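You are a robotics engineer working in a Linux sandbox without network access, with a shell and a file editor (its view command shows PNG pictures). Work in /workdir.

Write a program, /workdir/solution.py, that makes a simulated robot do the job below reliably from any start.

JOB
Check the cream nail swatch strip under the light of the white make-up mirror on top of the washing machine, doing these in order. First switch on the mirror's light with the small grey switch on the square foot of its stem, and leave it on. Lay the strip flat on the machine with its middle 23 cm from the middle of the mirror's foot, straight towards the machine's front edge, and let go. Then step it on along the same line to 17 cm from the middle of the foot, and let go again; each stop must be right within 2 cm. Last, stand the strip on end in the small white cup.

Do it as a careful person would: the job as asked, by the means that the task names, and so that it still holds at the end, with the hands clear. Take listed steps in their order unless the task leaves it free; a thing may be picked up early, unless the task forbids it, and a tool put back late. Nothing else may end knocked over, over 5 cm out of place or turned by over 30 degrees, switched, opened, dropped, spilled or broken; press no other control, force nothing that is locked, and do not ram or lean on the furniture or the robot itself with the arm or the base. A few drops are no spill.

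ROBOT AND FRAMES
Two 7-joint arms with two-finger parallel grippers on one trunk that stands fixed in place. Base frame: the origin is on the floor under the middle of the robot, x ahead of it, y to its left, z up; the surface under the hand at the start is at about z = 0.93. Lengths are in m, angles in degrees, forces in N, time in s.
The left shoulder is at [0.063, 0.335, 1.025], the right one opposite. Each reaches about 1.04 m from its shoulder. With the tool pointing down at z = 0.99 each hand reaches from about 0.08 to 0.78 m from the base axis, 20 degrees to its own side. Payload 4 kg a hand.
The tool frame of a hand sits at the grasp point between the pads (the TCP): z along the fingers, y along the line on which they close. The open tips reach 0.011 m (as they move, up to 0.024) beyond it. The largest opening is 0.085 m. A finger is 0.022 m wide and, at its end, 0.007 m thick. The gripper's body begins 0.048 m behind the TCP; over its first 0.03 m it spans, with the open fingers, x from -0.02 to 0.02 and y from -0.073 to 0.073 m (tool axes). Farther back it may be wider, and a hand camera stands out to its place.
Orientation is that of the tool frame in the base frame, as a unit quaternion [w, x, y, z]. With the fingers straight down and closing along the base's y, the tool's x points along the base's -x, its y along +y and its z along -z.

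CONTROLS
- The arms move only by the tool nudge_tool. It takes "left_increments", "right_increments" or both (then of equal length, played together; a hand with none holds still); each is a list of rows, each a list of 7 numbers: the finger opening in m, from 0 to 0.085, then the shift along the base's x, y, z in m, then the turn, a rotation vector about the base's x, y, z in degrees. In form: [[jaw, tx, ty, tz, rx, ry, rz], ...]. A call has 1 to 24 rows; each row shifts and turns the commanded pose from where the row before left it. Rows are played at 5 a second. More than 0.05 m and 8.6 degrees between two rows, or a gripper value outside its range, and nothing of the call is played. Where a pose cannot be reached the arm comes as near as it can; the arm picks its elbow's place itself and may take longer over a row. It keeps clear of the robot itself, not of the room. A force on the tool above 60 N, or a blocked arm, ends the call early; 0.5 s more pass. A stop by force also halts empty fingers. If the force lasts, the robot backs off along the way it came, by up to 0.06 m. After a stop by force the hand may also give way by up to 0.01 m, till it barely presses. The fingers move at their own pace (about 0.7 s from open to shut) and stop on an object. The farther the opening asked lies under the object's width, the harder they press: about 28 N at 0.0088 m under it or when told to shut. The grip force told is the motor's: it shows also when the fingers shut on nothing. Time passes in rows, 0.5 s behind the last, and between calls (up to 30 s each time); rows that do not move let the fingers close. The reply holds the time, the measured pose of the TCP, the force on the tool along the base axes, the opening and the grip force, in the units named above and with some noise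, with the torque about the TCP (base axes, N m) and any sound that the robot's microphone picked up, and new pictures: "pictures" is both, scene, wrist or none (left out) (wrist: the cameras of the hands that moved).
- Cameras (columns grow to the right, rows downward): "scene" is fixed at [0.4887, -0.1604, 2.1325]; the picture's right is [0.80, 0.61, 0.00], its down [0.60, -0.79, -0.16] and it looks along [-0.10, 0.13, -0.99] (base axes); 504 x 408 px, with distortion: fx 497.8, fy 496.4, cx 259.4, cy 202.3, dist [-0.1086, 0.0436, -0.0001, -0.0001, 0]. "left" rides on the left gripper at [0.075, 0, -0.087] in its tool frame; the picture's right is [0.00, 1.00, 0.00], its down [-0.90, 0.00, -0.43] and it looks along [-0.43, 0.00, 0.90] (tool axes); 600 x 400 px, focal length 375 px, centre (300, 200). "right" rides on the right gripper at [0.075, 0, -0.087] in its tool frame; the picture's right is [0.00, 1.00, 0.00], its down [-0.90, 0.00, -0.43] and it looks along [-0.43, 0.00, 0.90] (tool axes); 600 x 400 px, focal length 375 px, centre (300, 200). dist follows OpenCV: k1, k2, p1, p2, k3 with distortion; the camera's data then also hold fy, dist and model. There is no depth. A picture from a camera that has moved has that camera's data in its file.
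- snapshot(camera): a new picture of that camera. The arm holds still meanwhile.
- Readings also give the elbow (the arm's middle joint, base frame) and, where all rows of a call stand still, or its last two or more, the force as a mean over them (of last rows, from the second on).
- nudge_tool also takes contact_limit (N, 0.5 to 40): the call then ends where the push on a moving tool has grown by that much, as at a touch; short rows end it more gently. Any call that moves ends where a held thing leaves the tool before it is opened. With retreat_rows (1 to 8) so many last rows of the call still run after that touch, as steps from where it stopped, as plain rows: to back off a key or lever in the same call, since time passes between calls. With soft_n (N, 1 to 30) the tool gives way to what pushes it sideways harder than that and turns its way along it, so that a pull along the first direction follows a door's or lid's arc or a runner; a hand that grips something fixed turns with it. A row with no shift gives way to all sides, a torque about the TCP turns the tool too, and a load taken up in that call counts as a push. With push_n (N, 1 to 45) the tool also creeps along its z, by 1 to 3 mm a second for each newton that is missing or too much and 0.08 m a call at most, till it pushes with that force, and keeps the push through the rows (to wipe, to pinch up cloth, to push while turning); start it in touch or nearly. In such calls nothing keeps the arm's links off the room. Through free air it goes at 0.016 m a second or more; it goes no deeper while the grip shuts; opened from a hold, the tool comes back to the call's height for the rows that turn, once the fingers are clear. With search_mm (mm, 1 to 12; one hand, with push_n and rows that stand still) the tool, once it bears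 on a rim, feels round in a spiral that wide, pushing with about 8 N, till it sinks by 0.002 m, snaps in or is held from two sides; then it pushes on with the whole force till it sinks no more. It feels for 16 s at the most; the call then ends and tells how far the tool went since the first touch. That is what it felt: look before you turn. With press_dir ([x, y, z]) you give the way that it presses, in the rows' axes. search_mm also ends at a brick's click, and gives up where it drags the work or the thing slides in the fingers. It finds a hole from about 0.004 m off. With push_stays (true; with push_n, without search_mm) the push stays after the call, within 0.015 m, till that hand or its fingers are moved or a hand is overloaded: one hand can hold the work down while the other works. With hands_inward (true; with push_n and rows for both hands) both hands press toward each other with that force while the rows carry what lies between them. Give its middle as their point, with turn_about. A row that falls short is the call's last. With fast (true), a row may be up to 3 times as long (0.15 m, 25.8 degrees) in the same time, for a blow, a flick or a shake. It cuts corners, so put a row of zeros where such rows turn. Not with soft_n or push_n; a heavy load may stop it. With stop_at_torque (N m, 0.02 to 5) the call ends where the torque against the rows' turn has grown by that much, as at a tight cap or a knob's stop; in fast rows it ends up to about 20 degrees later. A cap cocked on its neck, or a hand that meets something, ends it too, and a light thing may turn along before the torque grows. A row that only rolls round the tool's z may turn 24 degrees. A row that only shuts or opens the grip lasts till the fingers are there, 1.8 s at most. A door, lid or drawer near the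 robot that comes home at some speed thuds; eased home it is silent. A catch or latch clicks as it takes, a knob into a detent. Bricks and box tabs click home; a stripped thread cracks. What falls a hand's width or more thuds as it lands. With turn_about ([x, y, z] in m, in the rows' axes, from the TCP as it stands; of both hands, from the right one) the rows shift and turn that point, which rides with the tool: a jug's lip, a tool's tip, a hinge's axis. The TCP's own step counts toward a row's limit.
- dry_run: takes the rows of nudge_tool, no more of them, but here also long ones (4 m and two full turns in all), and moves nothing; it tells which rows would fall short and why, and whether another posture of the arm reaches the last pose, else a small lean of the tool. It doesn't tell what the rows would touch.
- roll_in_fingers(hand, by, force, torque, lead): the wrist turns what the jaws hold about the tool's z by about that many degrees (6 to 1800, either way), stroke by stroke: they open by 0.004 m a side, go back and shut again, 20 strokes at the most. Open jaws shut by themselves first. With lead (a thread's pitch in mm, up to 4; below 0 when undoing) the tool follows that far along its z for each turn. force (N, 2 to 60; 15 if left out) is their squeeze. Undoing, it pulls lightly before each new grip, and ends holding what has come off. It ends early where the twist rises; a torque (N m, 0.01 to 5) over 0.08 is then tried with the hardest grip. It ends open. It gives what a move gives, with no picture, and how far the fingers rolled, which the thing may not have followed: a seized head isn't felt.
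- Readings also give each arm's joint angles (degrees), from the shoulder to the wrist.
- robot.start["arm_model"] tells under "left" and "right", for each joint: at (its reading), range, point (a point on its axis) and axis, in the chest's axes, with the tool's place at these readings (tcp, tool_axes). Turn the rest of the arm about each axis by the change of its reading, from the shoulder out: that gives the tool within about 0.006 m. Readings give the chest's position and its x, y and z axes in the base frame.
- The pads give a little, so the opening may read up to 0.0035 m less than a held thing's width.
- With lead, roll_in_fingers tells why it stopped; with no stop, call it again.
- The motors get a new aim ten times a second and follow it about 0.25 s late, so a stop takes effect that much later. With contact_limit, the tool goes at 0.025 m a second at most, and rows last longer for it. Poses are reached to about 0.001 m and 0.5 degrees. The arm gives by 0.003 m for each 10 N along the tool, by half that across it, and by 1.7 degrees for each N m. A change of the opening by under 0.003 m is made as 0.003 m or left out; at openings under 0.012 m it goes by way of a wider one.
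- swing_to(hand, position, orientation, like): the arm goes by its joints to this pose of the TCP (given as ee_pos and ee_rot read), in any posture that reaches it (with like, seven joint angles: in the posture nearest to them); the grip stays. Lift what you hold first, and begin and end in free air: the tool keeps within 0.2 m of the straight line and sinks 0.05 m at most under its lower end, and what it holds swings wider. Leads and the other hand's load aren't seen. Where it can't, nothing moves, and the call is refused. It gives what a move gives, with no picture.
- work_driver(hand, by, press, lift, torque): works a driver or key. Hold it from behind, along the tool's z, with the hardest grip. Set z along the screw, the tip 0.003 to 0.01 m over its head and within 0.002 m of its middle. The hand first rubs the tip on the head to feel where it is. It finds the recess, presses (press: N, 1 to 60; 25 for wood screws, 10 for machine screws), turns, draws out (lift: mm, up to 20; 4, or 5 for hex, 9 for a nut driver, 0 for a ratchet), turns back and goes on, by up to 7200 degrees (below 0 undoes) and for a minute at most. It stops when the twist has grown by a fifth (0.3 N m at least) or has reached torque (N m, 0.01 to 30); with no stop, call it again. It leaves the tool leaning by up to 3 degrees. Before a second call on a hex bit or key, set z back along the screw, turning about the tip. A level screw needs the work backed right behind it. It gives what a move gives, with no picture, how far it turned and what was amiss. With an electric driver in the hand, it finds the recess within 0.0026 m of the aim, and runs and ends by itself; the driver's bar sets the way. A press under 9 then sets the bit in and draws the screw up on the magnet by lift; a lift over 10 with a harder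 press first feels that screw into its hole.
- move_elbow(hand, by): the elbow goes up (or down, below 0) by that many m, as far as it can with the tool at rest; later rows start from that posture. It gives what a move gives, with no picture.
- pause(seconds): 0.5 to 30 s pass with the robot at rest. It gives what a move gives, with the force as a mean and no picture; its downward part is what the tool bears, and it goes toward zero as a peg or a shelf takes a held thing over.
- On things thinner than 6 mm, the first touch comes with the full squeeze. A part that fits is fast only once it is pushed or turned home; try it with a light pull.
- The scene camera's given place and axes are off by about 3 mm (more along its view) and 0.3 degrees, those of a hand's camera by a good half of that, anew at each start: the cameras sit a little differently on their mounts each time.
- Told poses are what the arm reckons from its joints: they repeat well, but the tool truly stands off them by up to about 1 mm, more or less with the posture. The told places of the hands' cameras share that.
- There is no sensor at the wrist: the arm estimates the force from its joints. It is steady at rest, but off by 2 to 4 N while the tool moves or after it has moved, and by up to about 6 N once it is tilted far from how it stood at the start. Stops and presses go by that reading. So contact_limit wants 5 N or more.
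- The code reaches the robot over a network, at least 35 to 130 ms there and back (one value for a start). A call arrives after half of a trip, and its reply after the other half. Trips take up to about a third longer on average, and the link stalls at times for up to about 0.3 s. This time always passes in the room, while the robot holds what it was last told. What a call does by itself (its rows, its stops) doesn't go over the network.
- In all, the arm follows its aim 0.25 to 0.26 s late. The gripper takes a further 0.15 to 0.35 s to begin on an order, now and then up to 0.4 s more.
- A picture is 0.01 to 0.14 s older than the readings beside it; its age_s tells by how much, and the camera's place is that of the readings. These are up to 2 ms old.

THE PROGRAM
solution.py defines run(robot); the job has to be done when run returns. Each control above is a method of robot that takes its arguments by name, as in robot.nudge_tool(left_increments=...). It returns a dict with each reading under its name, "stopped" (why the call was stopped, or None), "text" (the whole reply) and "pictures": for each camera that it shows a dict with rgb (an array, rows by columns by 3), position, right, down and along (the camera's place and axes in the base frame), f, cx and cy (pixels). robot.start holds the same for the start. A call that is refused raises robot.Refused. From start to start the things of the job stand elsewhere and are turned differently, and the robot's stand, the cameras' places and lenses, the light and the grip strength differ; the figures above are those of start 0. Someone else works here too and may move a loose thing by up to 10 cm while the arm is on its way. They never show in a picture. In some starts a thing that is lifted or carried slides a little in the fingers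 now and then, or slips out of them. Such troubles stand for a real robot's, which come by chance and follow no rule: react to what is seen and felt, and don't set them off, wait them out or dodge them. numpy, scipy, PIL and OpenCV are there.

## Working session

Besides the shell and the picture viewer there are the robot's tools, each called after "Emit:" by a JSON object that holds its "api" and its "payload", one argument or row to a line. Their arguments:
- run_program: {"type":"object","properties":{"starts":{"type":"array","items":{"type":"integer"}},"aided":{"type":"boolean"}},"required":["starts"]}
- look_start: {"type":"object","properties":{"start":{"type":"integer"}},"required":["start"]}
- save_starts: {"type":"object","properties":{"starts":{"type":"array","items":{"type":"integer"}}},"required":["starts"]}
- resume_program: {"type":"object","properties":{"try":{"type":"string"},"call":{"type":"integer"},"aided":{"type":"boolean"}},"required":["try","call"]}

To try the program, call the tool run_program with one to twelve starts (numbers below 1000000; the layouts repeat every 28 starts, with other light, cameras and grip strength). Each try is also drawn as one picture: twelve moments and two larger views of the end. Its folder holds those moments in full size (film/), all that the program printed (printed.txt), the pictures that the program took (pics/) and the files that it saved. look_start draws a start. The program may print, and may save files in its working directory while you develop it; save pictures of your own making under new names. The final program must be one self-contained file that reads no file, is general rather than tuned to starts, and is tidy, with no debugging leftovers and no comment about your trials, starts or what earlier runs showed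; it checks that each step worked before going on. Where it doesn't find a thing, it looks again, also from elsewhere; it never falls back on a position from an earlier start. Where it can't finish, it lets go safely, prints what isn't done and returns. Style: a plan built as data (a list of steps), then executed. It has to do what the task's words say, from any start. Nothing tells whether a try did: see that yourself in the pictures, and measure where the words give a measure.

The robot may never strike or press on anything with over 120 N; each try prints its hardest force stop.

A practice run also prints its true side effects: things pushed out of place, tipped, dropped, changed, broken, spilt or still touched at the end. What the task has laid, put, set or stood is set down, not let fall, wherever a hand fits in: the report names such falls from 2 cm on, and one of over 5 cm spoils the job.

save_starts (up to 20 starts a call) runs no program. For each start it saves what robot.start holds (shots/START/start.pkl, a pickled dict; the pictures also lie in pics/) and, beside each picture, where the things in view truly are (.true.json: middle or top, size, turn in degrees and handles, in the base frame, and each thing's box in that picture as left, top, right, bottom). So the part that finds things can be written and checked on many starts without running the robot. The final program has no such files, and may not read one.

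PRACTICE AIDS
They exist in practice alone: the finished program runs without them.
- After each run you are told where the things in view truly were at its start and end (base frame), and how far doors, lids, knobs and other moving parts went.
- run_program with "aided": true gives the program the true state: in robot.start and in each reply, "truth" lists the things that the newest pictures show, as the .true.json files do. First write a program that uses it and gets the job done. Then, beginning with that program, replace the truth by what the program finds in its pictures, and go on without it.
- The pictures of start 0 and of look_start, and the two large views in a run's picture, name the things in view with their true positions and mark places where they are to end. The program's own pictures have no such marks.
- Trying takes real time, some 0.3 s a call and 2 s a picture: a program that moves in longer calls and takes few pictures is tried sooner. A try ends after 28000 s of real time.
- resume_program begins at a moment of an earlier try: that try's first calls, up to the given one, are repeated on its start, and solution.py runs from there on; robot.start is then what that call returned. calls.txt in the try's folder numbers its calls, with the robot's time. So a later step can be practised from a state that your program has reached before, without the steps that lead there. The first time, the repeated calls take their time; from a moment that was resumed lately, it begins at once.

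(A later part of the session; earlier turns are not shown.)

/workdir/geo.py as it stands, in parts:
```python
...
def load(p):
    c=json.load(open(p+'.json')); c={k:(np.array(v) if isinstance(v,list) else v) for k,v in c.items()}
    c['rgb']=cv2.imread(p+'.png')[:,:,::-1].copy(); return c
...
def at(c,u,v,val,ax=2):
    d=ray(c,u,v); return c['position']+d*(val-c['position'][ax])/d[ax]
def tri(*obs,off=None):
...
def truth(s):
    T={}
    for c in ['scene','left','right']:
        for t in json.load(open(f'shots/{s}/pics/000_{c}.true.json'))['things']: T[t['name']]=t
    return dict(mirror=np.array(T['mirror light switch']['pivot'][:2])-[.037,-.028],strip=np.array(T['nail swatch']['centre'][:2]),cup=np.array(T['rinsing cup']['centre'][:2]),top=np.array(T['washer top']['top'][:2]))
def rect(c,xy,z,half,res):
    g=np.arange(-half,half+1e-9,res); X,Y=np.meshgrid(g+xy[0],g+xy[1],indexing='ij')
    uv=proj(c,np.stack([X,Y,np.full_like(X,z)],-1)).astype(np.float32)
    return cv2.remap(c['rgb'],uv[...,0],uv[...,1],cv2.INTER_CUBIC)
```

View /workdir/c1.png

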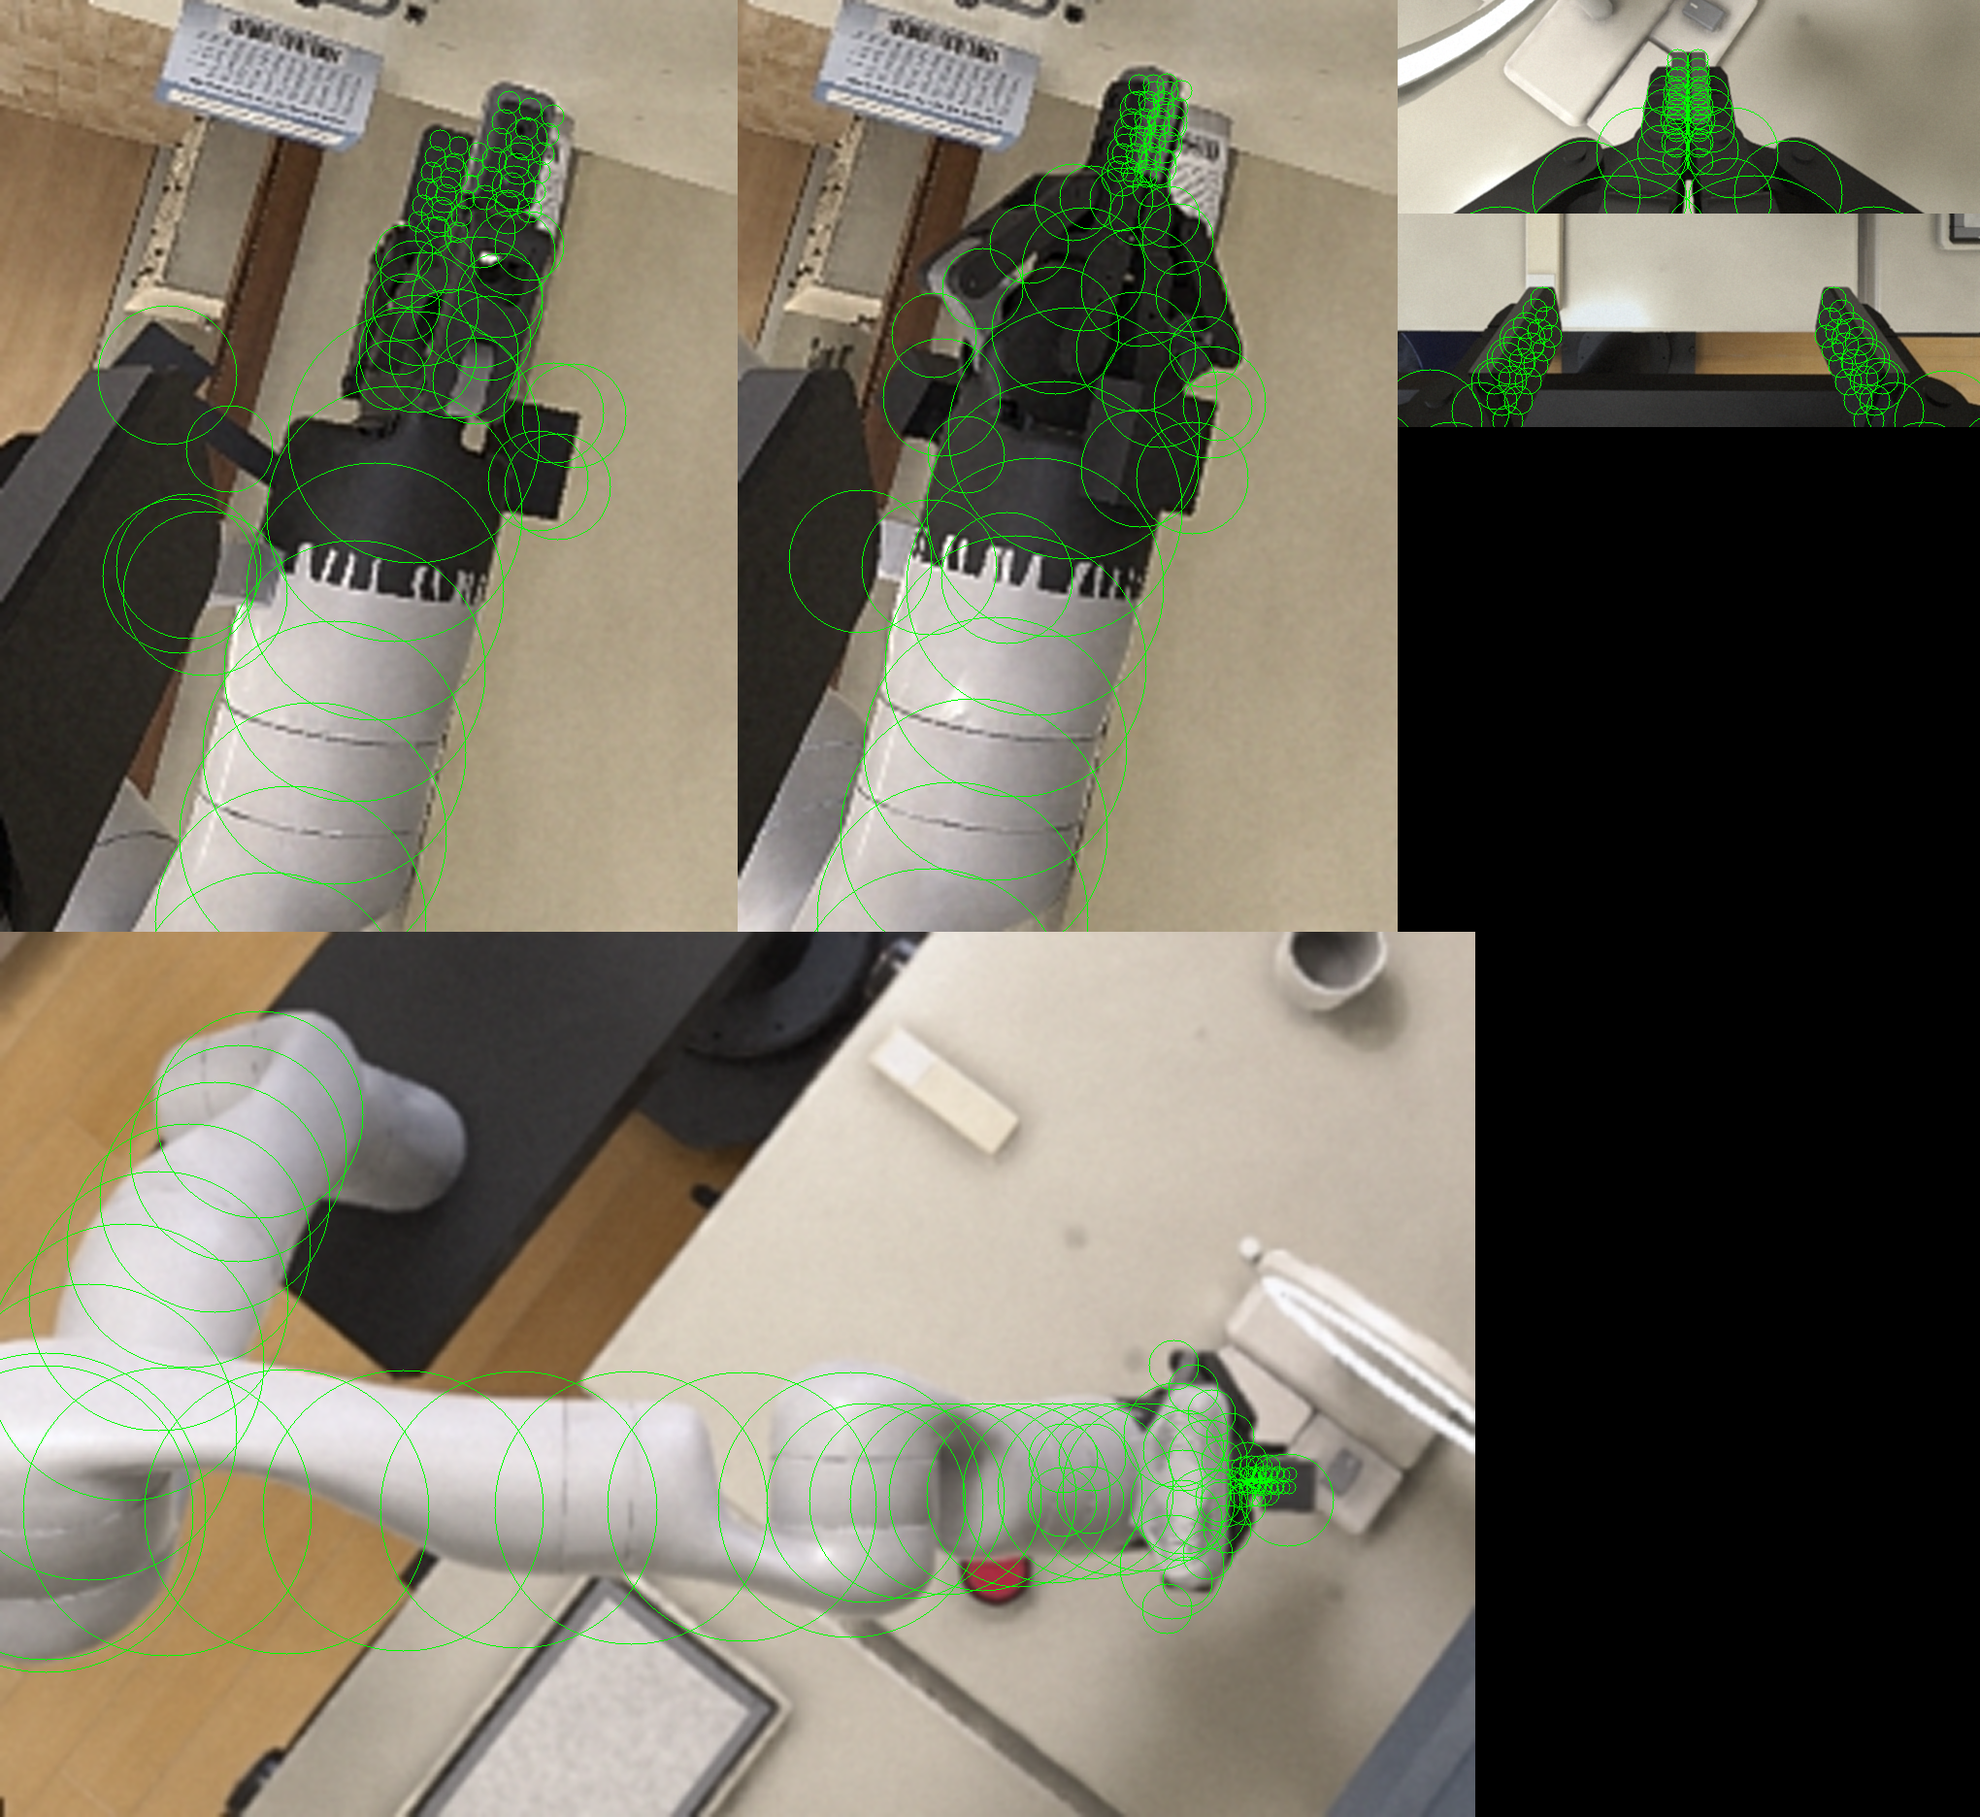

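```bash
mkdir -p /workdir/src; cd /workdir; cat > src/1_base.py <<'E'
"""Check a nail swatch strip under a make-up mirror's light, then stand it in a cup.

The job is the list of steps in PLAN. Things are found by fitting outlines of
their shapes to the pictures, and every move is first tried on a model of the
arm and of what stands around it. Lengths are in m, angles in radians unless a
name or a note says degrees.
"""
import itertools
from collections import namedtuple

import cv2
import numpy as np
from scipy import fft, ndimage
from scipy.spatial.transform import Rotation

TOP = 0.93                          # height of the machine's top
UP = np.array([0.0, 0.0, 1.0])
STRIP = np.array([0.100, 0.030, 0.012])
CUP_HEIGHT, CUP_RADIUS, CUP_FLOOR = 0.075, 0.030, 0.005
# In the mirror's frame: origin under the foot's middle, y towards the stem.
ROCKER_ON_END = np.array([0.037, -0.0195, 0.032])
HEAD_CENTRE = np.array([0.0, 0.030, 0.200])


# ---------------------------------------------------------------- geometry

def frame(position=(0, 0, 0), axes=np.eye(3)):
    """Rigid transform(s) as 4 x 4 matrices."""
    position, axes = np.asarray(position, float), np.asarray(axes, float)
    shape = np.broadcast_shapes(position.shape[:-1], axes.shape[:-2])
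    pose = np.zeros(shape + (4, 4))
    pose[..., :3, :3], pose[..., :3, 3], pose[..., 3, 3] = axes, position, 1
    return pose


def turn(order, *angles):
    """Rotation matrices from intrinsic Euler angles."""
    angles = np.stack(np.broadcast_arrays(*angles), -1)
    return Rotation.from_euler(order, angles).as_matrix()


def standing(place):
    """Frame(s) on the machine's top from (x, y, yaw)."""
    x, y, yaw = np.moveaxis(np.asarray(place, float), -1, 0)
    return frame(np.stack([x, y, np.full_like(x, TOP)], -1), turn("Z", yaw))


def carried(pose, points):
    """Points (m, 3) of a frame or of n frames, in the base frame."""
    return points @ np.swapaxes(pose[..., :3, :3], -1, -2) + pose[..., None, :3, 3]


def shifted(pose, by):
    pose = pose.copy()
    pose[..., :3, 3] += by
    return pose


def grid(*axes):
    return np.array(list(itertools.product(*axes)), float)


def heading(yaw):
    return np.array([np.cos(yaw), np.sin(yaw)])


def apart(a, b):
    return float(np.hypot(a[0] - b[0], a[1] - b[1]))


E
cat > src/2_see.py <<'E'
# -------------------------------------------------------------- perception

class View:
    """A picture as log brightness, yellowness and redness, with its camera."""

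    def __init__(self, picture, offset=(0, 0, 0)):
        self.camera = picture
        self.eye = np.asarray(picture["position"], float) + offset
        self.axes = np.array([picture[k] for k in ("right", "down", "along")], float)
        self.rgb = cv2.GaussianBlur(np.asarray(picture["rgb"], np.float32), (0, 0), 0.7)
        red, green, blue = np.moveaxis(np.log(self.rgb + 6), -1, 0)
        self.light = (red + green + blue) / 3
        self.yellow = (red + green) / 2 - blue
        self.red = red - green
        self.clear = np.ones(self.light.shape, np.float32)

    def project(self, points):
        camera = self.camera
        x, y, depth = np.moveaxis((points - self.eye) @ self.axes.T, -1, 0)
        ahead = np.maximum(depth, 1e-3)
        x, y = x / ahead, y / ahead
        if "dist" in camera:
            k1, k2, p1, p2, k3 = camera["dist"]
            r = np.minimum(x * x + y * y, 1.0)
            gain = 1 + r * (k1 + r * (k2 + r * k3))
            x, y = (x * gain + 2 * p1 * x * y + p2 * (r + 2 * x * x),
                    y * gain + 2 * p2 * x * y + p1 * (r + 2 * y * y))
        return (camera["cx"] + camera["f"] * x - 0.5,
                camera["cy"] + camera.get("fy", camera["f"]) * y - 0.5, depth)

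    def sample(self, points, *layers):
        """The layers' values at the points, then whether the points can be seen."""
        u, v = (np.float32(np.clip(a, -9, 9999)).reshape(-1, a.shape[-1])
                for a in self.project(points)[:2])
        values = [cv2.remap(layer, u, v, cv2.INTER_LINEAR, borderMode=cv2.BORDER_REPLICATE)
                  for layer in layers]
        values.append(cv2.remap(self.clear, u, v, cv2.INTER_LINEAR) > 0.99)
        return [a.reshape(points.shape[:-1]) for a in values]

    def hide_spheres(self, spheres):
        u, v, depth = self.project(spheres[:, :3])
        for x, y, z, radius in zip(u, v, depth, spheres[:, 3]):
            if z > radius + 0.01 and abs(x) + abs(y) < 3000:
                size = self.camera["f"] * radius / z
                cv2.circle(self.clear, (round(x), round(y)), int(size + 1), 0, -1)

    def hide_hull(self, points):
        u, v, depth = self.project(points)
        corners = np.clip(np.c_[u, v][depth > 0.01], -5000, 5000)
        if len(corners) > 2:
            cv2.fillConvexPoly(self.clear, cv2.convexHull(np.int32(corners)), 0)

    def pixel_size(self, point):
        return np.linalg.norm(point - self.eye) / self.camera["f"]


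def outline(corners, height, weight=1.0, closed=False, near_side=False):
    """Points along a level path that has its lighter side on the left.

    A row holds a point, the way to the lighter side, a weight, and whether the
    point only shows when the camera is on its darker side.
    """
    corners = np.array(corners, float)
    ends = np.roll(corners, -1, 0) if closed else corners[1:]
    rows = []
    for a, b in zip(corners, ends):
        length = np.linalg.norm(b - a)
        count = max(1, round(length / 0.004))
        along = (b - a) / length
        rows += [[*(a + (b - a) * (k + 0.5) / count), height, -along[1], along[0], 0,
                  weight * length / count, near_side] for k in range(count)]
    return np.array(rows)


def rectangle(x0, x1, y0, y1):
    return [(x0, y0), (x1, y0), (x1, y1), (x0, y1)]


def circle(radius, count=32):
    return radius * heading(np.arange(count) * 2 * np.pi / count).T


def patch(x0, x1, y0, y1, height):
    return grid(np.linspace(x0, x1, 7), np.linspace(y0, y1, 5), [height])


def median_of(view, pose, points):
    """Median light, yellowness and redness at the points in sight, or NaN."""
    *layers, seen = view.sample(carried(pose, points), view.light, view.yellow, view.red)
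    if seen.sum() < 5:
        return np.full(3, np.nan)
    return np.array([np.median(layer[seen]) for layer in layers])


def box_edges(length, width, height):
    corners = rectangle(-length / 2, length / 2, -width / 2, width / 2)
    return np.vstack([outline(corners, height, closed=True),
                      outline(corners, 0.0, 0.5, closed=True, near_side=True)])


def looks_cream(view, pose, height=STRIP[2], width=STRIP[1]):
    """A good part of the face is yellower than the top on both sides of it."""
    sides = [median_of(view, pose, patch(-0.04, 0.04, s * 0.034, s * 0.042, 0)) for s in (-1, 1)]
    face = [median_of(view, pose, patch(x, x + 0.025, -width / 4, width / 4, height))
            for x in (-0.04, -0.0125, 0.015)]
    sides, face = (np.array([v for v in values if np.isfinite(v[0])]) for values in (sides, face))
    if not len(sides) or not len(face):
        return False
    top = sides[np.argmax(sides[:, 0])]
    light, yellow, red = face[np.argmax(face[:, 1])] - top
    return light > -0.2 and 0.012 < yellow < 0.15 and red < 0.08


def looks_like_mirror(view, pose):
    """The rocker is a grey spot on the white foot."""
    rocker = median_of(view, pose, patch(0.033, 0.041, -0.038, -0.022, 0.029))
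    lid = median_of(view, pose, patch(-0.05, -0.01, -0.045, -0.02, 0.027))
    return not (rocker[0] - lid[0] > -0.15 or rocker[0] - lid[0] < -1.6 or lid[1] > 0.3)


def looks_like_cup(view, pose):
    """A grey inside within a light rim."""
    def ring(radius):
        return median_of(view, pose, np.c_[circle(radius), np.full(32, CUP_HEIGHT)])
    inside, rim = ring(0.016), ring(0.029)
    return 0.08 < rim[0] - inside[0] < 1.6 and rim[0] > 4.3 and inside[2] < 0.15


# edges: outline rows; level: height of most of them; turns: how far it can turn
# before it looks the same; least: the lowest fit believed; test: a colour check.
Shape = namedtuple("Shape", "edges level turns least test")

SHAPES = {
    "mirror": Shape(np.vstack([
        outline(rectangle(0.030, 0.044, -0.042, -0.016)[::-1], 0.029, 2.5, closed=True),
        outline([(-0.062, -0.052), (-0.040, -0.052), (-0.040, -0.060), (-0.020, -0.060),
                 (-0.020, -0.052), (0.002, -0.052), (0.002, -0.008), (-0.062, -0.008)],
                0.027, closed=True),
        outline([(0.004, -0.052), (0.065, -0.052), (0.065, -0.009)], 0.020, 0.6),
        outline(rectangle(-0.064, 0.064, -0.004, 0.059), 0.021, 0.5, closed=True),
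    ]), 0.027, 2 * np.pi, 0.25, looks_like_mirror),
    "strip": Shape(box_edges(*STRIP), STRIP[2], np.pi, 0.3, looks_cream),
    "cup": Shape(outline(circle(0.0266)[::-1], CUP_HEIGHT, closed=True),
                 CUP_HEIGHT, 0.0, 0.4, looks_like_cup),
}

Sighting = namedtuple("Sighting", "place fit seen")


def outline_fit(view, edges, poses, reach):
    """For each pose: how well the outline lies on edges (to 1), and its share in sight."""
    points = carried(poses, edges[:, :3])
    across = edges[:, 3:6] @ np.swapaxes(poses[:, :3, :3], 1, 2)
    lighter, seen_lighter = view.sample(points + reach * across, view.light)
    darker, seen_darker = view.sample(points - reach * across, view.light)
    sight = points - view.eye
    facing = (sight * across).sum(-1) > 0.1 * np.linalg.norm(sight, axis=-1)
    weight = edges[:, 6] * (facing | (edges[:, 7] == 0))
    weight /= weight.sum(1, keepdims=True)
    weight *= seen_lighter & seen_darker
    step = lighter - darker
    seen = weight.sum(1)
    return (weight * step / (0.06 + np.abs(step))).sum(1) / np.maximum(seen, 0.6), seen


def settle(view, edges, to_pose, guess, steps):
    """Climb to the best outline fit over three numbers; to_pose makes frames of them."""
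    guess = np.array(guess, float)
    pixel = view.pixel_size(to_pose(guess)[:3, 3])
    moves = grid(*[(0, -s, s) if s else (0,) for s in steps])
    for scale in (1.0, 0.5, 0.25, 0.1):
        reach = max(1.3 * pixel, 0.002 * scale)
        for _ in range(8):
            trials = guess + scale * moves
            fit, seen = outline_fit(view, edges, to_pose(trials), reach)
            best = np.argmax(fit)
            guess = trials[best]
            if best == 0:
                break
    return Sighting(guess, float(fit[best]), float(seen[best]))


def from_above(view, bounds, height, cell, *layers):
    """The layers as they lie on a level plane, after the x and y of its cells."""
    xs, ys = np.arange(bounds[0], bounds[1], cell), np.arange(bounds[2], bounds[3], cell)
    plane = np.stack(np.broadcast_arrays(xs[:, None], ys, TOP + height), -1)
    return xs, ys, *view.sample(plane, *layers)


def likely_places(view, shape, bounds, count=8, cell=0.002):
    """Places where the shape's outline correlates best with the picture's edges."""
    wider = np.add(bounds, [-0.09, 0.09, -0.09, 0.09])
    xs, ys, light, seen = from_above(view, wider, shape.level, cell, view.light)
    slope = (ndimage.gaussian_filter(light, 1.1, (1, 0))
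             + 1j * ndimage.gaussian_filter(light, 1.1, (0, 1)))
    slope *= ndimage.binary_erosion(seen, iterations=2) / (0.015 + np.abs(slope))
    size = [fft.next_fast_len(n) for n in slope.shape]
    spectrum = fft.fft2(slope.astype(np.complex64), size)
    edges = shape.edges[shape.edges[:, 7] == 0]
    yaws = np.arange(0, shape.turns + 1e-9, np.radians(5))
    fits = []
    for yaw in yaws:
        spin = np.exp(1j * yaw)
        spots = (edges[:, 0] + 1j * edges[:, 1]) * spin / cell
        kernel = np.zeros(size, np.complex64)
        np.add.at(kernel, (np.rint(spots.real).astype(int), np.rint(spots.imag).astype(int)),
                  (edges[:, 3] + 1j * edges[:, 4]) * spin * edges[:, 6])
        fits.append(fft.ifft2(spectrum * fft.fft2(kernel).conj()).real[:len(xs), :len(ys)])
    fit, best_yaw = np.max(fits, 0), yaws[np.argmax(fits, 0)]
    inside = ((xs >= bounds[0]) & (xs <= bounds[1]))[:, None] & (ys >= bounds[2]) & (ys <= bounds[3])
    peaks = np.argwhere((fit == ndimage.maximum_filter(fit, 9)) & inside & (fit > 0))
    peaks = sorted(peaks, key=lambda p: -fit[p[0], p[1]])[:count]
    return [(xs[i], ys[j], best_yaw[i, j]) for i, j in peaks]


def find(view, name, bounds):
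    """The best believable sighting of a thing within bounds (x0, x1, y0, y1), or None."""
    shape = SHAPES[name]
    steps = (0.002, 0.002, 0.04 if shape.turns else 0)
    sightings = [settle(view, shape.edges, standing, place, steps)
                 for place in likely_places(view, shape, bounds)]
    sightings = [s for s in sightings if s.fit > shape.least and s.seen > 0.5
                 and shape.test(view, standing(s.place))]
    return max(sightings, key=lambda s: s.fit, default=None)


E
cat > src/3_arm.py <<'E'
# -------------------------------------------------------------- kinematics

def tip_reach(opening):
    """How far the finger tips stand beyond the TCP; they swing on links."""
    return np.sqrt(0.0571 ** 2 - (opening / 2 - 0.005) ** 2) - 0.032


def hand_spheres(opening):
    """Spheres (x, y, z, radius) in the tool frame that cover fingers, hand and wrist."""
    tip, half = tip_reach(opening), opening / 2
    knuckle = np.array([0, 0.056 + 0.14 * half, -0.06 - 0.55 * half, 0.013])
    side = [(x, half + 0.0035, tip - back, 0.004)
            for x in (-0.0075, 0, 0.0075) for back in np.linspace(0.0035, 0.035, 5)]
    side += [(x, half + 0.007, tip - back, 0.007)
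             for x in (-0.004, 0.004) for back in (0.014, 0.024, 0.034)]
    side += [(x, half + 0.011, tip - 0.046, 0.011) for x in (-0.008, 0.008)]
    side += list(np.linspace((0, half + 0.024, tip - 0.048, 0.013), knuckle, 4))
    side += list(np.linspace((0, half + 0.006, tip - 0.06, 0.02), (0, 0.014, -0.072, 0.024), 2))
    side += [(-0.047, 0.01, z, 0.017) for z in (-0.084, -0.108)] + [(0.055, 0.03, -0.158, 0.024)]
    middle = [(0, 0, z, 0.042) for z in np.arange(-0.11, -0.3, -0.03)]
    middle += [(0.08, 0, -0.097, 0.022), (0.056, 0, -0.115, 0.014), (0.06, 0, -0.158, 0.024)]
    return np.vstack([side, np.multiply(side, (1, -1, 1, 1)), middle])


class Arm:
    """One arm's kinematics. Methods take n postures (n, 7) at once."""

    def __init__(self, start, hand):
        model = start["arm_model"][hand]
        chest = frame(start["chest position"], np.transpose(start["chest axes"]))
        self.rest = np.radians(model["at"])
        self.limits = np.radians(model["range"])
        self.points = carried(chest, np.array(model["point"]))
        self.axes = np.array(model["axis"]) @ chest[:3, :3].T
        self.axes /= np.linalg.norm(self.axes, axis=1, keepdims=True)
        tool_axes = Rotation.from_matrix(np.transpose(model["tool_axes"])).as_matrix()
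        self.tool = chest @ frame(model["tcp"], tool_axes)

    def forward(self, postures):
        """The tool's poses, and a point on and the direction of each joint's axis."""
        axes, origin, points, directions = np.eye(3), np.zeros((len(postures), 3)), [], []
        for point, axis, angle in zip(self.points, self.axes, (postures - self.rest).T):
            cross = np.cross(np.eye(3), axis)
            points.append(axes @ point + origin)
            angle = angle[:, None, None]
            axes = axes @ (np.eye(3) + np.sin(angle) * cross + (1 - np.cos(angle)) * (cross @ cross))
            directions.append(axes @ axis)
            origin = points[-1] - axes @ point
        return frame(origin, axes) @ self.tool, np.stack(points, 1), np.stack(directions, 1)

    def spheres(self, postures, tool_spheres):
        """Centres (n, m, 3) and radii (m) of the tool's spheres and the arm's links."""
        tools, points, _ = self.forward(postures)
        links = [np.linspace(points[:, a], points[:, b], 6, axis=1)[:, 1:] for a, b in ((1, 3), (3, 5))]
        centres = np.concatenate([carried(tools, tool_spheres[:, :3]), *links], 1)
        return centres, np.r_[tool_spheres[:, 3], np.full(10, 0.06)]


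E
cat src/1_base.py src/2_see.py src/3_arm.py > lib.py
cat > e1.py <<'E'
import sys,pickle,time
from lib import *
from geo import truth
np.set_printoptions(precision=1,suppress=True,linewidth=170)
def views(s):
    st=pickle.load(open(f'shots/{s}/start.pkl','rb')); sp=[]
    for h in('left','right'):
        c,r=Arm(st,h).spheres(np.radians([st[h+'_joint angles']]),hand_spheres(.085)); sp.append(np.c_[c[0],r+.003])
    out={}
    for k,p in st['pictures'].items():
        v=View(p); v.hide_spheres(np.vstack(sp)); x=truth(s)['top'][0]+.02
        if k=='scene': v.hide_hull(grid([x,x+.3],np.linspace(-1,1,21),[1.45,1.6]))
        out[k]=v
    return out
if __name__=='__main__':
  for s in range(int(sys.argv[1]),int(sys.argv[2])):
    T=truth(s); V=views(s)
    for k,v in V.items():
        line=f'{s} {k:5s}'
        for n,sh in SHAPES.items():
            t=time.time()
            S=[settle(v,sh.edges,standing,p,(.002,.002,.04 if sh.turns else 0)) for p in likely_places(v,sh,(.28,1.05,-.42,.42))]
            ok=[x for x in S if apart(x.place,T[n])<.02]; bad=[x for x in S if apart(x.place,T[n])>=.02 and x.seen>.5]
            b=max(ok,key=lambda x:x.fit,default=None)
            line+=f' | {n} '+(f'{b.fit:.2f} s{b.seen:.2f} {int(sh.test(v,standing(b.place)))} {(b.place[:2]-T[n])*1000} {(np.degrees(b.place[2])+90)%180-90:.0f}' if b else '--')
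            line+=f' F {max([x.fit for x in bad],default=0):.2f}/{max([x.fit for x in bad if sh.test(v,standing(x.place))],default=0):.2f}'
        print(line,flush=True)
E
time (python3 e1.py 0 20 > o1.txt & python3 e1.py 20 40 > o2.txt; wait); cat o1.txt o2.txt | grep scene
```

```text
Traceback (most recent call last):
  File "/workdir/e1.py", line 22, in <module>
    S=[settle(v,sh.edges,standing,p,(.002,.002,.04 if sh.turns else 0)) for p in likely_places(v,sh,(.28,1.05,-.42,.42))]
       ~~~~~~^^^^^^^^^^^^^^^^^^^^^^^^^^^^^^^^^^^^^^^^^^^^^^^^^^^^^^^^^^
  File "/workdir/lib.py", line 239, in settle
    pixel = view.pixel_size(to_pose(guess)[:3, 3])
  File "/workdir/lib.py", line 124, in pixel_size
    return np.linalg.norm(point - self.eye) / self.camera["f"]
                          ~~~~~~^~~~~~~~~~
ValueError: operands could not be broadcast together with shapes (1,4) (3,) 
Traceback (most recent call last):
  File "/workdir/e1.py", line 22, in <module>
    S=[settle(v,sh.edges,standing,p,(.002,.002,.04 if sh.turns else 0)) for p in likely_places(v,sh,(.28,1.05,-.42,.42))]
       ~~~~~~^^^^^^^^^^^^^^^^^^^^^^^^^^^^^^^^^^^^^^^^^^^^^^^^^^^^^^^^^^
  File "/workdir/lib.py", line 239, in settle
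    pixel = view.pixel_size(to_pose(guess)[:3, 3])
  File "/workdir/lib.py", line 124, in pixel_size
    return np.linalg.norm(point - self.eye) / self.camera["f"]
                          ~~~~~~^~~~~~~~~~
ValueError: operands could not be broadcast together with shapes (1,4) (3,) 

real	0m1.444s
user	0m1.828s
sys	0m0.866s
```

```bash
cd /workdir; python3 - <<'E'
p='src/1_base.py'; s=open(p).read()
s=s.replace('''    return Rotation.from_euler(order, angles).as_matrix()
''','''    matrices = Rotation.from_euler(order, angles.reshape(-1, len(order))).as_matrix()
    return matrices.reshape(angles.shape[:-1] + (3, 3))
''')
open(p,'w').write(s)
E
cat src/1_base.py src/2_see.py src/3_arm.py > lib.py; export OMP_NUM_THREADS=1; time (python3 e1.py 0 20 > o1.txt & python3 e1.py 20 40 > o2.txt; wait); cat o1.txt o2.txt | grep scene
```

```text
0 scene | mirror 0.64 s1.00 1 [-2.2  9.5] 1 F 0.38/0.38 | strip 0.76 s0.76 1 [-3.3  7.7] 0 F 0.61/0.00 | cup 0.90 s1.00 1 [-2.5  7.2] 0 F 0.74/0.00
1 scene | mirror 0.69 s0.54 1 [-1.   2.5] 2 F 0.43/0.43 | strip 0.73 s1.00 1 [1.8 0.7] -1 F 0.74/0.53 | cup 0.90 s1.00 1 [0.3 0. ] 0 F 0.60/0.42
2 scene | mirror 0.63 s0.93 1 [-1.8  7.2] 1 F 0.39/0.39 | strip 0.76 s1.00 1 [-0.2  5.2] -1 F 0.58/0.00 | cup 0.91 s1.00 1 [-1.   4.5] 0 F 0.75/0.56
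3 scene | mirror 0.63 s0.91 1 [2.7 4.5] 0 F 0.44/0.44 | strip 0.72 s1.00 1 [0.8 4.5] -0 F 0.77/0.00 | cup 0.92 s1.00 1 [4.5 6.8] 0 F 0.80/0.00
4 scene | mirror -- F 0.49/0.49 | strip 0.74 s1.00 1 [-3.2  5. ] 1 F 0.52/0.46 | cup 0.88 s0.59 1 [-7.5  3.8] 0 F 0.80/0.72
5 scene | mirror -- F 0.37/0.36 | strip 0.75 s1.00 1 [-0.5  8. ] -1 F 0.71/0.55 | cup 0.88 s0.66 1 [-0.2  5.8] 0 F 0.76/0.49
6 scene | mirror 0.67 s1.00 1 [-9.   1.5] 0 F 0.39/0.39 | strip 0.71 s0.84 1 [-10.3   1.3] -0 F 0.53/0.00 | cup 0.89 s0.81 1 [-10.2  -1.2] 0 F 0.75/0.60
7 scene | mirror 0.67 s1.00 1 [-5.5 -1.5] 1 F 0.39/0.39 | strip -- F 0.78/0.60 | cup 0.84 s1.00 1 [-6.3 -4.8] 0 F 0.87/0.73
8 scene | mirror 0.62 s0.53 1 [-11.6  -2.2] 2 F 0.43/0.43 | strip 0.72 s1.00 1 [-7.5 -4.2] -1 F 0.73/0.00 | cup 0.88 s1.00 1 [-8.  -4.8] 0 F 0.83/0.00
9 scene | mirror 0.61 s1.00 1 [-0.5 -3.8] -0 F 0.41/0.41 | strip 0.68 s1.00 1 [ 1.2 -3.3] -0 F 0.53/0.46 | cup -- F 0.79/0.52
10 scene | mirror 0.66 s1.00 1 [ 3.5 10.3] 1 F 0.42/0.42 | strip 0.72 s1.00 1 [5.7 7.3] 1 F 0.63/0.57 | cup 0.85 s1.00 1 [1.  8.7] 0 F 0.84/0.62
11 scene | mirror 0.58 s1.00 1 [2. 6.] 1 F 0.39/0.39 | strip 0.71 s1.00 1 [2.  2.5] -0 F 0.60/0.42 | cup 0.90 s1.00 1 [1.  4.3] 0 F 0.79/0.42
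12 scene | mirror 0.71 s1.00 1 [1.2 6.8] 1 F 0.45/0.41 | strip 0.74 s1.00 1 [1.8 5. ] 0 F 0.63/0.00 | cup 0.87 s1.00 1 [-0.7  5.4] 0 F 0.80/0.54
13 scene | mirror 0.73 s1.00 1 [-3.7  1.3] -0 F 0.42/0.42 | strip 0.71 s1.00 1 [-2.3  0.2] 0 F 0.71/0.00 | cup -- F 0.86/0.62
14 scene | mirror 0.60 s1.00 1 [-11.  11.] 1 F 0.37/0.37 | strip 0.69 s1.00 1 [-9.8 10.7] -1 F 0.72/0.00 | cup 0.88 s1.00 1 [-11.5   6.7] 0 F 0.76/0.52
15 scene | mirror 0.69 s1.00 1 [-3.8  5.8] 1 F 0.39/0.39 | strip 0.77 s1.00 1 [-3.   4.5] 0 F 0.61/0.00 | cup 0.87 s1.00 1 [-6.   3.3] 0 F 0.75/0.63
16 scene | mirror 0.72 s0.74 1 [-0.3 -1.3] 1 F 0.44/0.44 | strip 0.72 s1.00 1 [ 2.4 -2.5] -1 F 0.74/0.00 | cup -- F 0.58/0.00
17 scene | mirror 0.62 s1.00 1 [-0.5  8.8] 1 F 0.51/0.51 | strip 0.79 s1.00 1 [-1.3  5.3] 0 F 0.59/0.54 | cup 0.90 s0.84 1 [-1.8  5.5] 0 F 0.76/0.57
18 scene | mirror 0.65 s1.00 1 [-1.   0.4] 1 F 0.41/0.41 | strip 0.74 s1.00 1 [ 0.3 -2.3] 0 F 0.73/0.00 | cup 0.82 s1.00 1 [-0.2 -0.8] 0 F 0.85/0.70
19 scene | mirror 0.75 s0.73 1 [-2.  7.] 1 F 0.34/0.34 | strip 0.75 s1.00 1 [-0.5  6.3] 1 F 0.52/0.00 | cup 0.85 s1.00 1 [-1.8  7.2] 0 F 0.78/0.44
20 scene | mirror 0.70 s1.00 1 [-2.   1.3] 0 F 0.38/0.38 | strip 0.70 s1.00 1 [-2.2  0.3] -1 F 0.75/0.00 | cup 0.91 s1.00 1 [-3.2 -1.9] 0 F 0.79/0.51
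21 scene | mirror 0.54 s1.00 1 [ 2.9 -4.3] 0 F 0.39/0.39 | strip -- F 0.62/0.00 | cup 0.83 s1.00 1 [ 2.5 -5.7] 0 F 0.79/0.48
22 scene | mirror 0.62 s1.00 1 [2.3 4.9] 1 F 0.38/0.38 | strip -- F 0.61/0.61 | cup 0.84 s1.00 1 [0.4 3.6] 0 F 0.83/0.00
23 scene | mirror 0.68 s1.00 1 [-5.3  4. ] 1 F 0.43/0.43 | strip 0.70 s1.00 1 [-2.8  3.5] -1 F 0.63/0.50 | cup 0.88 s0.91 1 [-3.5  3.5] 0 F 0.82/0.68
24 scene | mirror 0.73 s0.74 1 [-3.2  3.7] 1 F 0.40/0.40 | strip 0.71 s1.00 1 [-0.2  1.8] -0 F 0.64/0.43 | cup 0.86 s0.78 1 [-2.3  0.1] 0 F 0.79/0.00
25 scene | mirror -- F 0.48/0.48 | strip 0.71 s1.00 1 [1.  4.5] -1 F 0.55/0.55 | cup 0.90 s1.00 1 [0.  3.7] 0 F 0.77/0.00
26 scene | mirror 0.68 s1.00 1 [-3.1 -1.3] -0 F 0.40/0.37 | strip 0.70 s1.00 1 [-0.2 -0.2] 1 F 0.55/0.54 | cup 0.87 s1.00 1 [-1.3 -3. ] 0 F 0.86/0.47
27 scene | mirror 0.63 s1.00 1 [-6.5  5. ] 2 F 0.45/0.45 | strip 0.71 s1.00 1 [-2.5  2.7] 0 F 0.70/0.00 | cup 0.86 s0.84 1 [-4.2  1.2] 0 F 0.77/0.42
28 scene | mirror 0.61 s1.00 1 [ 3.1 -9.5] 1 F 0.43/0.43 | strip 0.69 s1.00 1 [ 1.6 -9.2] -1 F 0.63/0.00 | cup 0.89 s0.78 1 [ 1.9 -7. ] 0 F 0.66/0.60
29 scene | mirror 0.61 s0.91 1 [-3.4  8.5] 1 F 0.54/0.54 | strip 0.77 s0.64 1 [-1.5  6.5] 1 F 0.79/0.00 | cup 0.89 s1.00 1 [-1.7  4.5] 0 F 0.78/0.00
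30 scene | mirror 0.65 s1.00 1 [-2.  -0.5] 1 F 0.39/0.39 | strip 0.74 s1.00 1 [-2.8 -1.7] 0 F 0.55/0.00 | cup -- F 0.75/0.49
31 scene | mirror 0.54 s1.00 1 [-8.7 -2.3] 1 F 0.42/0.38 | strip 0.73 s1.00 1 [-7.  -2.7] 1 F 0.76/0.55 | cup 0.91 s0.88 1 [-5.5 -4.3] 0 F 0.82/0.00
32 scene | mirror 0.55 s0.59 1 [-11.5   0. ] 2 F 0.47/0.47 | strip 0.76 s1.00 1 [-5.8 -2.2] 1 F 0.57/0.50 | cup 0.85 s1.00 1 [-7.1 -2.6] 0 F 0.79/0.00
33 scene | mirror 0.63 s1.00 1 [1.8 4.3] 0 F 0.41/0.41 | strip 0.78 s1.00 1 [1.  2.8] -0 F 0.63/0.00 | cup 0.84 s0.56 1 [0.5 1.2] 0 F 0.75/0.59
34 scene | mirror 0.69 s1.00 1 [-5.5 -3. ] 0 F 0.39/0.37 | strip -- F 0.60/0.00 | cup -- F 0.76/0.48
35 scene | mirror 0.46 s1.00 1 [-6.5  7.8] -1 F 0.39/0.39 | strip 0.58 s0.86 1 [-3.   9.7] -1 F 0.61/0.50 | cup 0.85 s1.00 1 [-2.9  8. ] 0 F 0.86/0.54
36 scene | mirror 0.65 s1.00 1 [-5.1 -2.8] 0 F 0.43/0.43 | strip -- F 0.72/0.00 | cup 0.85 s1.00 1 [-5.5 -2. ] 0 F 0.73/0.73
37 scene | mirror -- F 0.32/0.30 | strip 0.74 s1.00 1 [ 2.8 -4.5] -1 F 0.62/0.53 | cup 0.88 s1.00 1 [ 2.2 -5.7] 0 F 0.78/0.41
38 scene | mirror 0.65 s1.00 1 [-9.2  4.5] 1 F 0.44/0.44 | strip 0.70 s1.00 1 [-6.   4.2] -0 F 0.64/0.59 | cup 0.83 s1.00 1 [-9.5  2.7] 0 F 0.82/0.67
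39 scene | mirror 0.59 s1.00 1 [-0.8  2. ] -1 F 0.38/0.38 | strip 0.71 s0.81 1 [-5.5 -1.7] -0 F 0.59/0.00 | cup 0.88 s1.00 1 [-4.2  0.8] 0 F 0.78/0.00
real	0m50.648s
user	1m25.067s
sys	0m12.882s
```

```bash
cd /workdir; export OMP_NUM_THREADS=1; cat o1.txt o2.txt | grep -v scene | head -44; cat > e2.py <<'E'
from e1 import *
from geo import rect
tiles=[]
for s in range(0,40):
    T=truth(s); V=views(s)
    for k,v in V.items():
        for n,sh in SHAPES.items():
            if n=='mirror': continue
            S=[settle(v,sh.edges,standing,p,(.002,.002,.04 if sh.turns else 0)) for p in likely_places(v,sh,(T['top'][0]-.32,T['top'][0]+.32,-.42,.42))]
            for x in S:
                if apart(x.place,T[n])>=.02 and x.seen>.5 and x.fit>(.4 if n=='strip' else .55) and sh.test(v,standing(x.place)):
                    im=np.ascontiguousarray(rect(v.camera,x.place,TOP+sh.level,.08,.001)[:,:,::-1])
                    for p in carried(standing(x.place),sh.edges[:,:3]): cv2.circle(im,(int((p[1]-x.place[1])*1000+80),int((p[0]-x.place[0])*1000+80)),0,(0,255,0))
                    cv2.putText(im,f'{s}{k[0]} {n} {x.fit:.2f} {x.seen:.1f}',(2,12),0,.4,(0,0,255)); tiles.append(im)
print(len(tiles)); tiles=tiles[:96]; tiles+=[tiles[0]*0]*(-len(tiles)%12)
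cv2.imwrite('m1.png',np.vstack([np.hstack(tiles[i:i+12]) for i in range(0,len(tiles),12)]))
E
python3 e2.py
```

```text
0 right | mirror 0.58 s0.91 1 [-2.3 -1.2] 0 F 0.50/0.50 | strip 0.70 s1.00 1 [-0.7 -0.5] -0 F 0.46/0.00 | cup -- F 0.46/0.41
0 left  | mirror -- F 0.34/0.34 | strip 0.53 s1.00 1 [-1.3 -1. ] -1 F 0.43/0.41 | cup 0.88 s1.00 1 [-1.5 -3.2] 0 F 0.41/0.41
1 right | mirror -- F 0.46/0.46 | strip 0.71 s1.00 1 [-1.3 -1.2] -0 F 0.51/0.00 | cup -- F 0.50/0.50
1 left  | mirror -- F 0.41/0.41 | strip 0.44 s0.88 1 [-2.2  3.8] -1 F 0.51/0.28 | cup 0.87 s1.00 1 [-1.5 -0.8] 0 F 0.37/0.37
2 right | mirror -- F 0.38/0.37 | strip 0.69 s1.00 1 [1.8 2.2] 0 F 0.51/0.00 | cup -- F 0.54/0.32
2 left  | mirror 0.58 s1.00 1 [-5.1  2.3] 1 F 0.46/0.32 | strip -- F 0.49/0.49 | cup 0.87 s1.00 1 [-1.5  0.7] 0 F 0.41/0.00
3 right | mirror -- F 0.43/0.43 | strip -- F 0.64/0.46 | cup -- F 0.71/0.71
3 left  | mirror -- F 0.36/0.36 | strip -- F 0.67/0.00 | cup 0.88 s1.00 1 [-0.5 -0.2] 0 F 0.43/0.43
4 right | mirror -- F 0.42/0.42 | strip -- F 0.61/0.59 | cup -- F 0.47/0.00
4 left  | mirror -- F 0.40/0.30 | strip -- F 0.69/0.00 | cup -- F 0.57/0.45
5 right | mirror -- F 0.33/0.30 | strip 0.50 s1.00 1 [0.7 3.7] -1 F 0.46/0.00 | cup 0.87 s1.00 1 [2.2 1. ] 0 F 0.41/0.35
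5 left  | mirror 0.51 s0.58 1 [-16.5   3.8] -0 F 0.34/0.34 | strip -- F 0.55/0.39 | cup 0.77 s0.53 1 [-1.5  6.5] 0 F 0.47/0.29
6 right | mirror 0.54 s0.97 1 [-11.2   0. ] 1 F 0.40/0.40 | strip 0.64 s1.00 1 [-0.5 -0.2] -0 F 0.71/0.71 | cup -- F 0.60/0.60
6 left  | mirror -- F 0.40/0.34 | strip -- F 0.67/0.00 | cup 0.88 s1.00 1 [ 0.2 -1.3] 0 F 0.60/0.44
7 right | mirror -- F 0.35/0.35 | strip 0.63 s1.00 1 [-1.5  0.3] -1 F 0.62/0.61 | cup -- F 0.62/0.62
7 left  | mirror -- F 0.30/0.30 | strip -- F 0.76/0.00 | cup 0.63 s0.41 1 [-0.2  0.8] 0 F 0.54/0.54
8 right | mirror -- F 0.38/0.38 | strip 0.49 s1.00 1 [-1.3 -2.5] 0 F 0.68/0.00 | cup -- F 0.59/0.59
8 left  | mirror -- F 0.31/0.31 | strip 0.68 s1.00 1 [-2.3  0.7] -0 F 0.72/0.00 | cup 0.80 s1.00 1 [ 1.8 -0.5] 0 F 0.52/0.52
9 right | mirror -- F 0.40/0.40 | strip 0.73 s1.00 1 [-2.7 -0.8] 0 F 0.47/0.43 | cup -- F 0.53/0.53
9 left  | mirror -- F 0.34/0.34 | strip 0.46 s0.90 1 [-3.  -1.5] -1 F 0.43/0.00 | cup 0.87 s1.00 1 [ 0.3 -0.7] 0 F 0.43/0.43
10 right | mirror -- F 0.38/0.38 | strip 0.65 s1.00 1 [-4.   4.7] 0 F 0.68/0.00 | cup -- F 0.50/0.50
10 left  | mirror -- F 0.35/0.35 | strip 0.48 s1.00 1 [-0.7  1.5] -0 F 0.65/0.65 | cup -- F 0.49/0.49
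11 right | mirror -- F 0.39/0.39 | strip 0.69 s1.00 1 [ 0.2 -2.2] 0 F 0.65/0.59 | cup -- F 0.64/0.64
11 left  | mirror -- F 0.32/0.32 | strip -- F 0.61/0.00 | cup -- F 0.54/0.54
12 right | mirror 0.53 s0.81 1 [-3.5  2.2] 0 F 0.35/0.35 | strip 0.68 s1.00 1 [-1.2  0.3] 1 F 0.46/0.00 | cup 0.61 s0.41 1 [0.  0.5] 0 F 0.42/0.34
12 left  | mirror 0.43 s0.58 0 [-12.5   3.3] -2 F 0.40/0.33 | strip -- F 0.50/0.00 | cup 0.85 s1.00 1 [1.8 1.3] 0 F 0.55/0.41
13 right | mirror 0.57 s0.98 1 [-5.3  3. ] 0 F 0.43/0.43 | strip 0.67 s1.00 1 [-2.6  1.8] 0 F 0.64/0.53 | cup -- F 0.67/0.67
13 left  | mirror -- F 0.39/0.30 | strip -- F 0.67/0.00 | cup 0.81 s1.00 1 [-4.2  0. ] 0 F 0.57/0.42
14 right | mirror 0.49 s0.77 1 [-2.5  4.2] 1 F 0.34/0.34 | strip -- F 0.67/0.41 | cup -- F 0.54/0.53
14 left  | mirror 0.61 s0.69 1 [-13.4   5.2] 1 F 0.33/0.33 | strip -- F 0.62/0.00 | cup 0.89 s1.00 1 [-2.8  2.7] 0 F 0.56/0.56
15 right | mirror -- F 0.40/0.40 | strip 0.71 s1.00 1 [1.3 4.2] 1 F 0.73/0.55 | cup -- F 0.57/0.57
15 left  | mirror -- F 0.31/0.31 | strip -- F 0.72/0.00 | cup 0.84 s0.56 1 [ 3. -2.] 0 F 0.57/0.46
16 right | mirror -- F 0.41/0.30 | strip 0.68 s1.00 1 [0.5 0.2] -0 F 0.58/0.00 | cup -- F 0.57/0.57
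16 left  | mirror -- F 0.32/0.32 | strip -- F 0.58/0.00 | cup -- F 0.59/0.59
17 right | mirror -- F 0.37/0.37 | strip 0.72 s1.00 1 [-2.  -0.3] -0 F 0.54/0.00 | cup 0.75 s0.50 1 [ 0.5 -2.5] 0 F 0.73/0.49
17 left  | mirror 0.52 s0.53 1 [-8.5  2.6] 1 F 0.35/0.35 | strip -- F 0.46/0.00 | cup 0.87 s1.00 1 [-0.5  1. ] 0 F 0.39/0.39
18 right | mirror -- F 0.34/0.34 | strip 0.68 s1.00 1 [1.5 0.6] -1 F 0.64/0.64 | cup 0.86 s1.00 1 [1.  0.5] 0 F 0.69/0.60
18 left  | mirror -- F 0.30/0.30 | strip -- F 0.75/0.00 | cup 0.88 s1.00 1 [-1.7  0.5] 0 F 0.50/0.50
19 right | mirror -- F 0.40/0.34 | strip 0.48 s1.00 1 [0. 2.] -1 F 0.44/0.37 | cup 0.61 s0.41 1 [1.3 0.5] 0 F 0.54/0.54
19 left  | mirror -- F 0.41/0.41 | strip 0.51 s0.98 1 [-0.2 -2.3] 0 F 0.65/0.00 | cup 0.87 s1.00 1 [ 1.  -1.5] 0 F 0.38/0.38
20 right | mirror 0.53 s1.00 1 [-9.3 -0.5] -0 F 0.36/0.36 | strip -- F 0.55/0.52 | cup -- F 0.59/0.59
20 left  | mirror -- F 0.41/0.35 | strip 0.57 s1.00 1 [-1.8 -0.9] -0 F 0.67/0.00 | cup 0.86 s1.00 1 [-0.2 -0.7] 0 F 0.63/0.41
21 right | mirror 0.40 s0.67 1 [0.8 3.1] 0 F 0.38/0.38 | strip 0.59 s1.00 1 [-0.5  3.7] 0 F 0.45/0.39 | cup 0.83 s0.56 1 [0.1 2.5] 0 F 0.74/0.38
21 left  | mirror -- F 0.40/0.40 | strip 0.39 s1.00 1 [-2.7  5.8] -1 F 0.47/0.43 | cup 0.89 s1.00 1 [0.5 2. ] 0 F 0.35/0.33
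134
```

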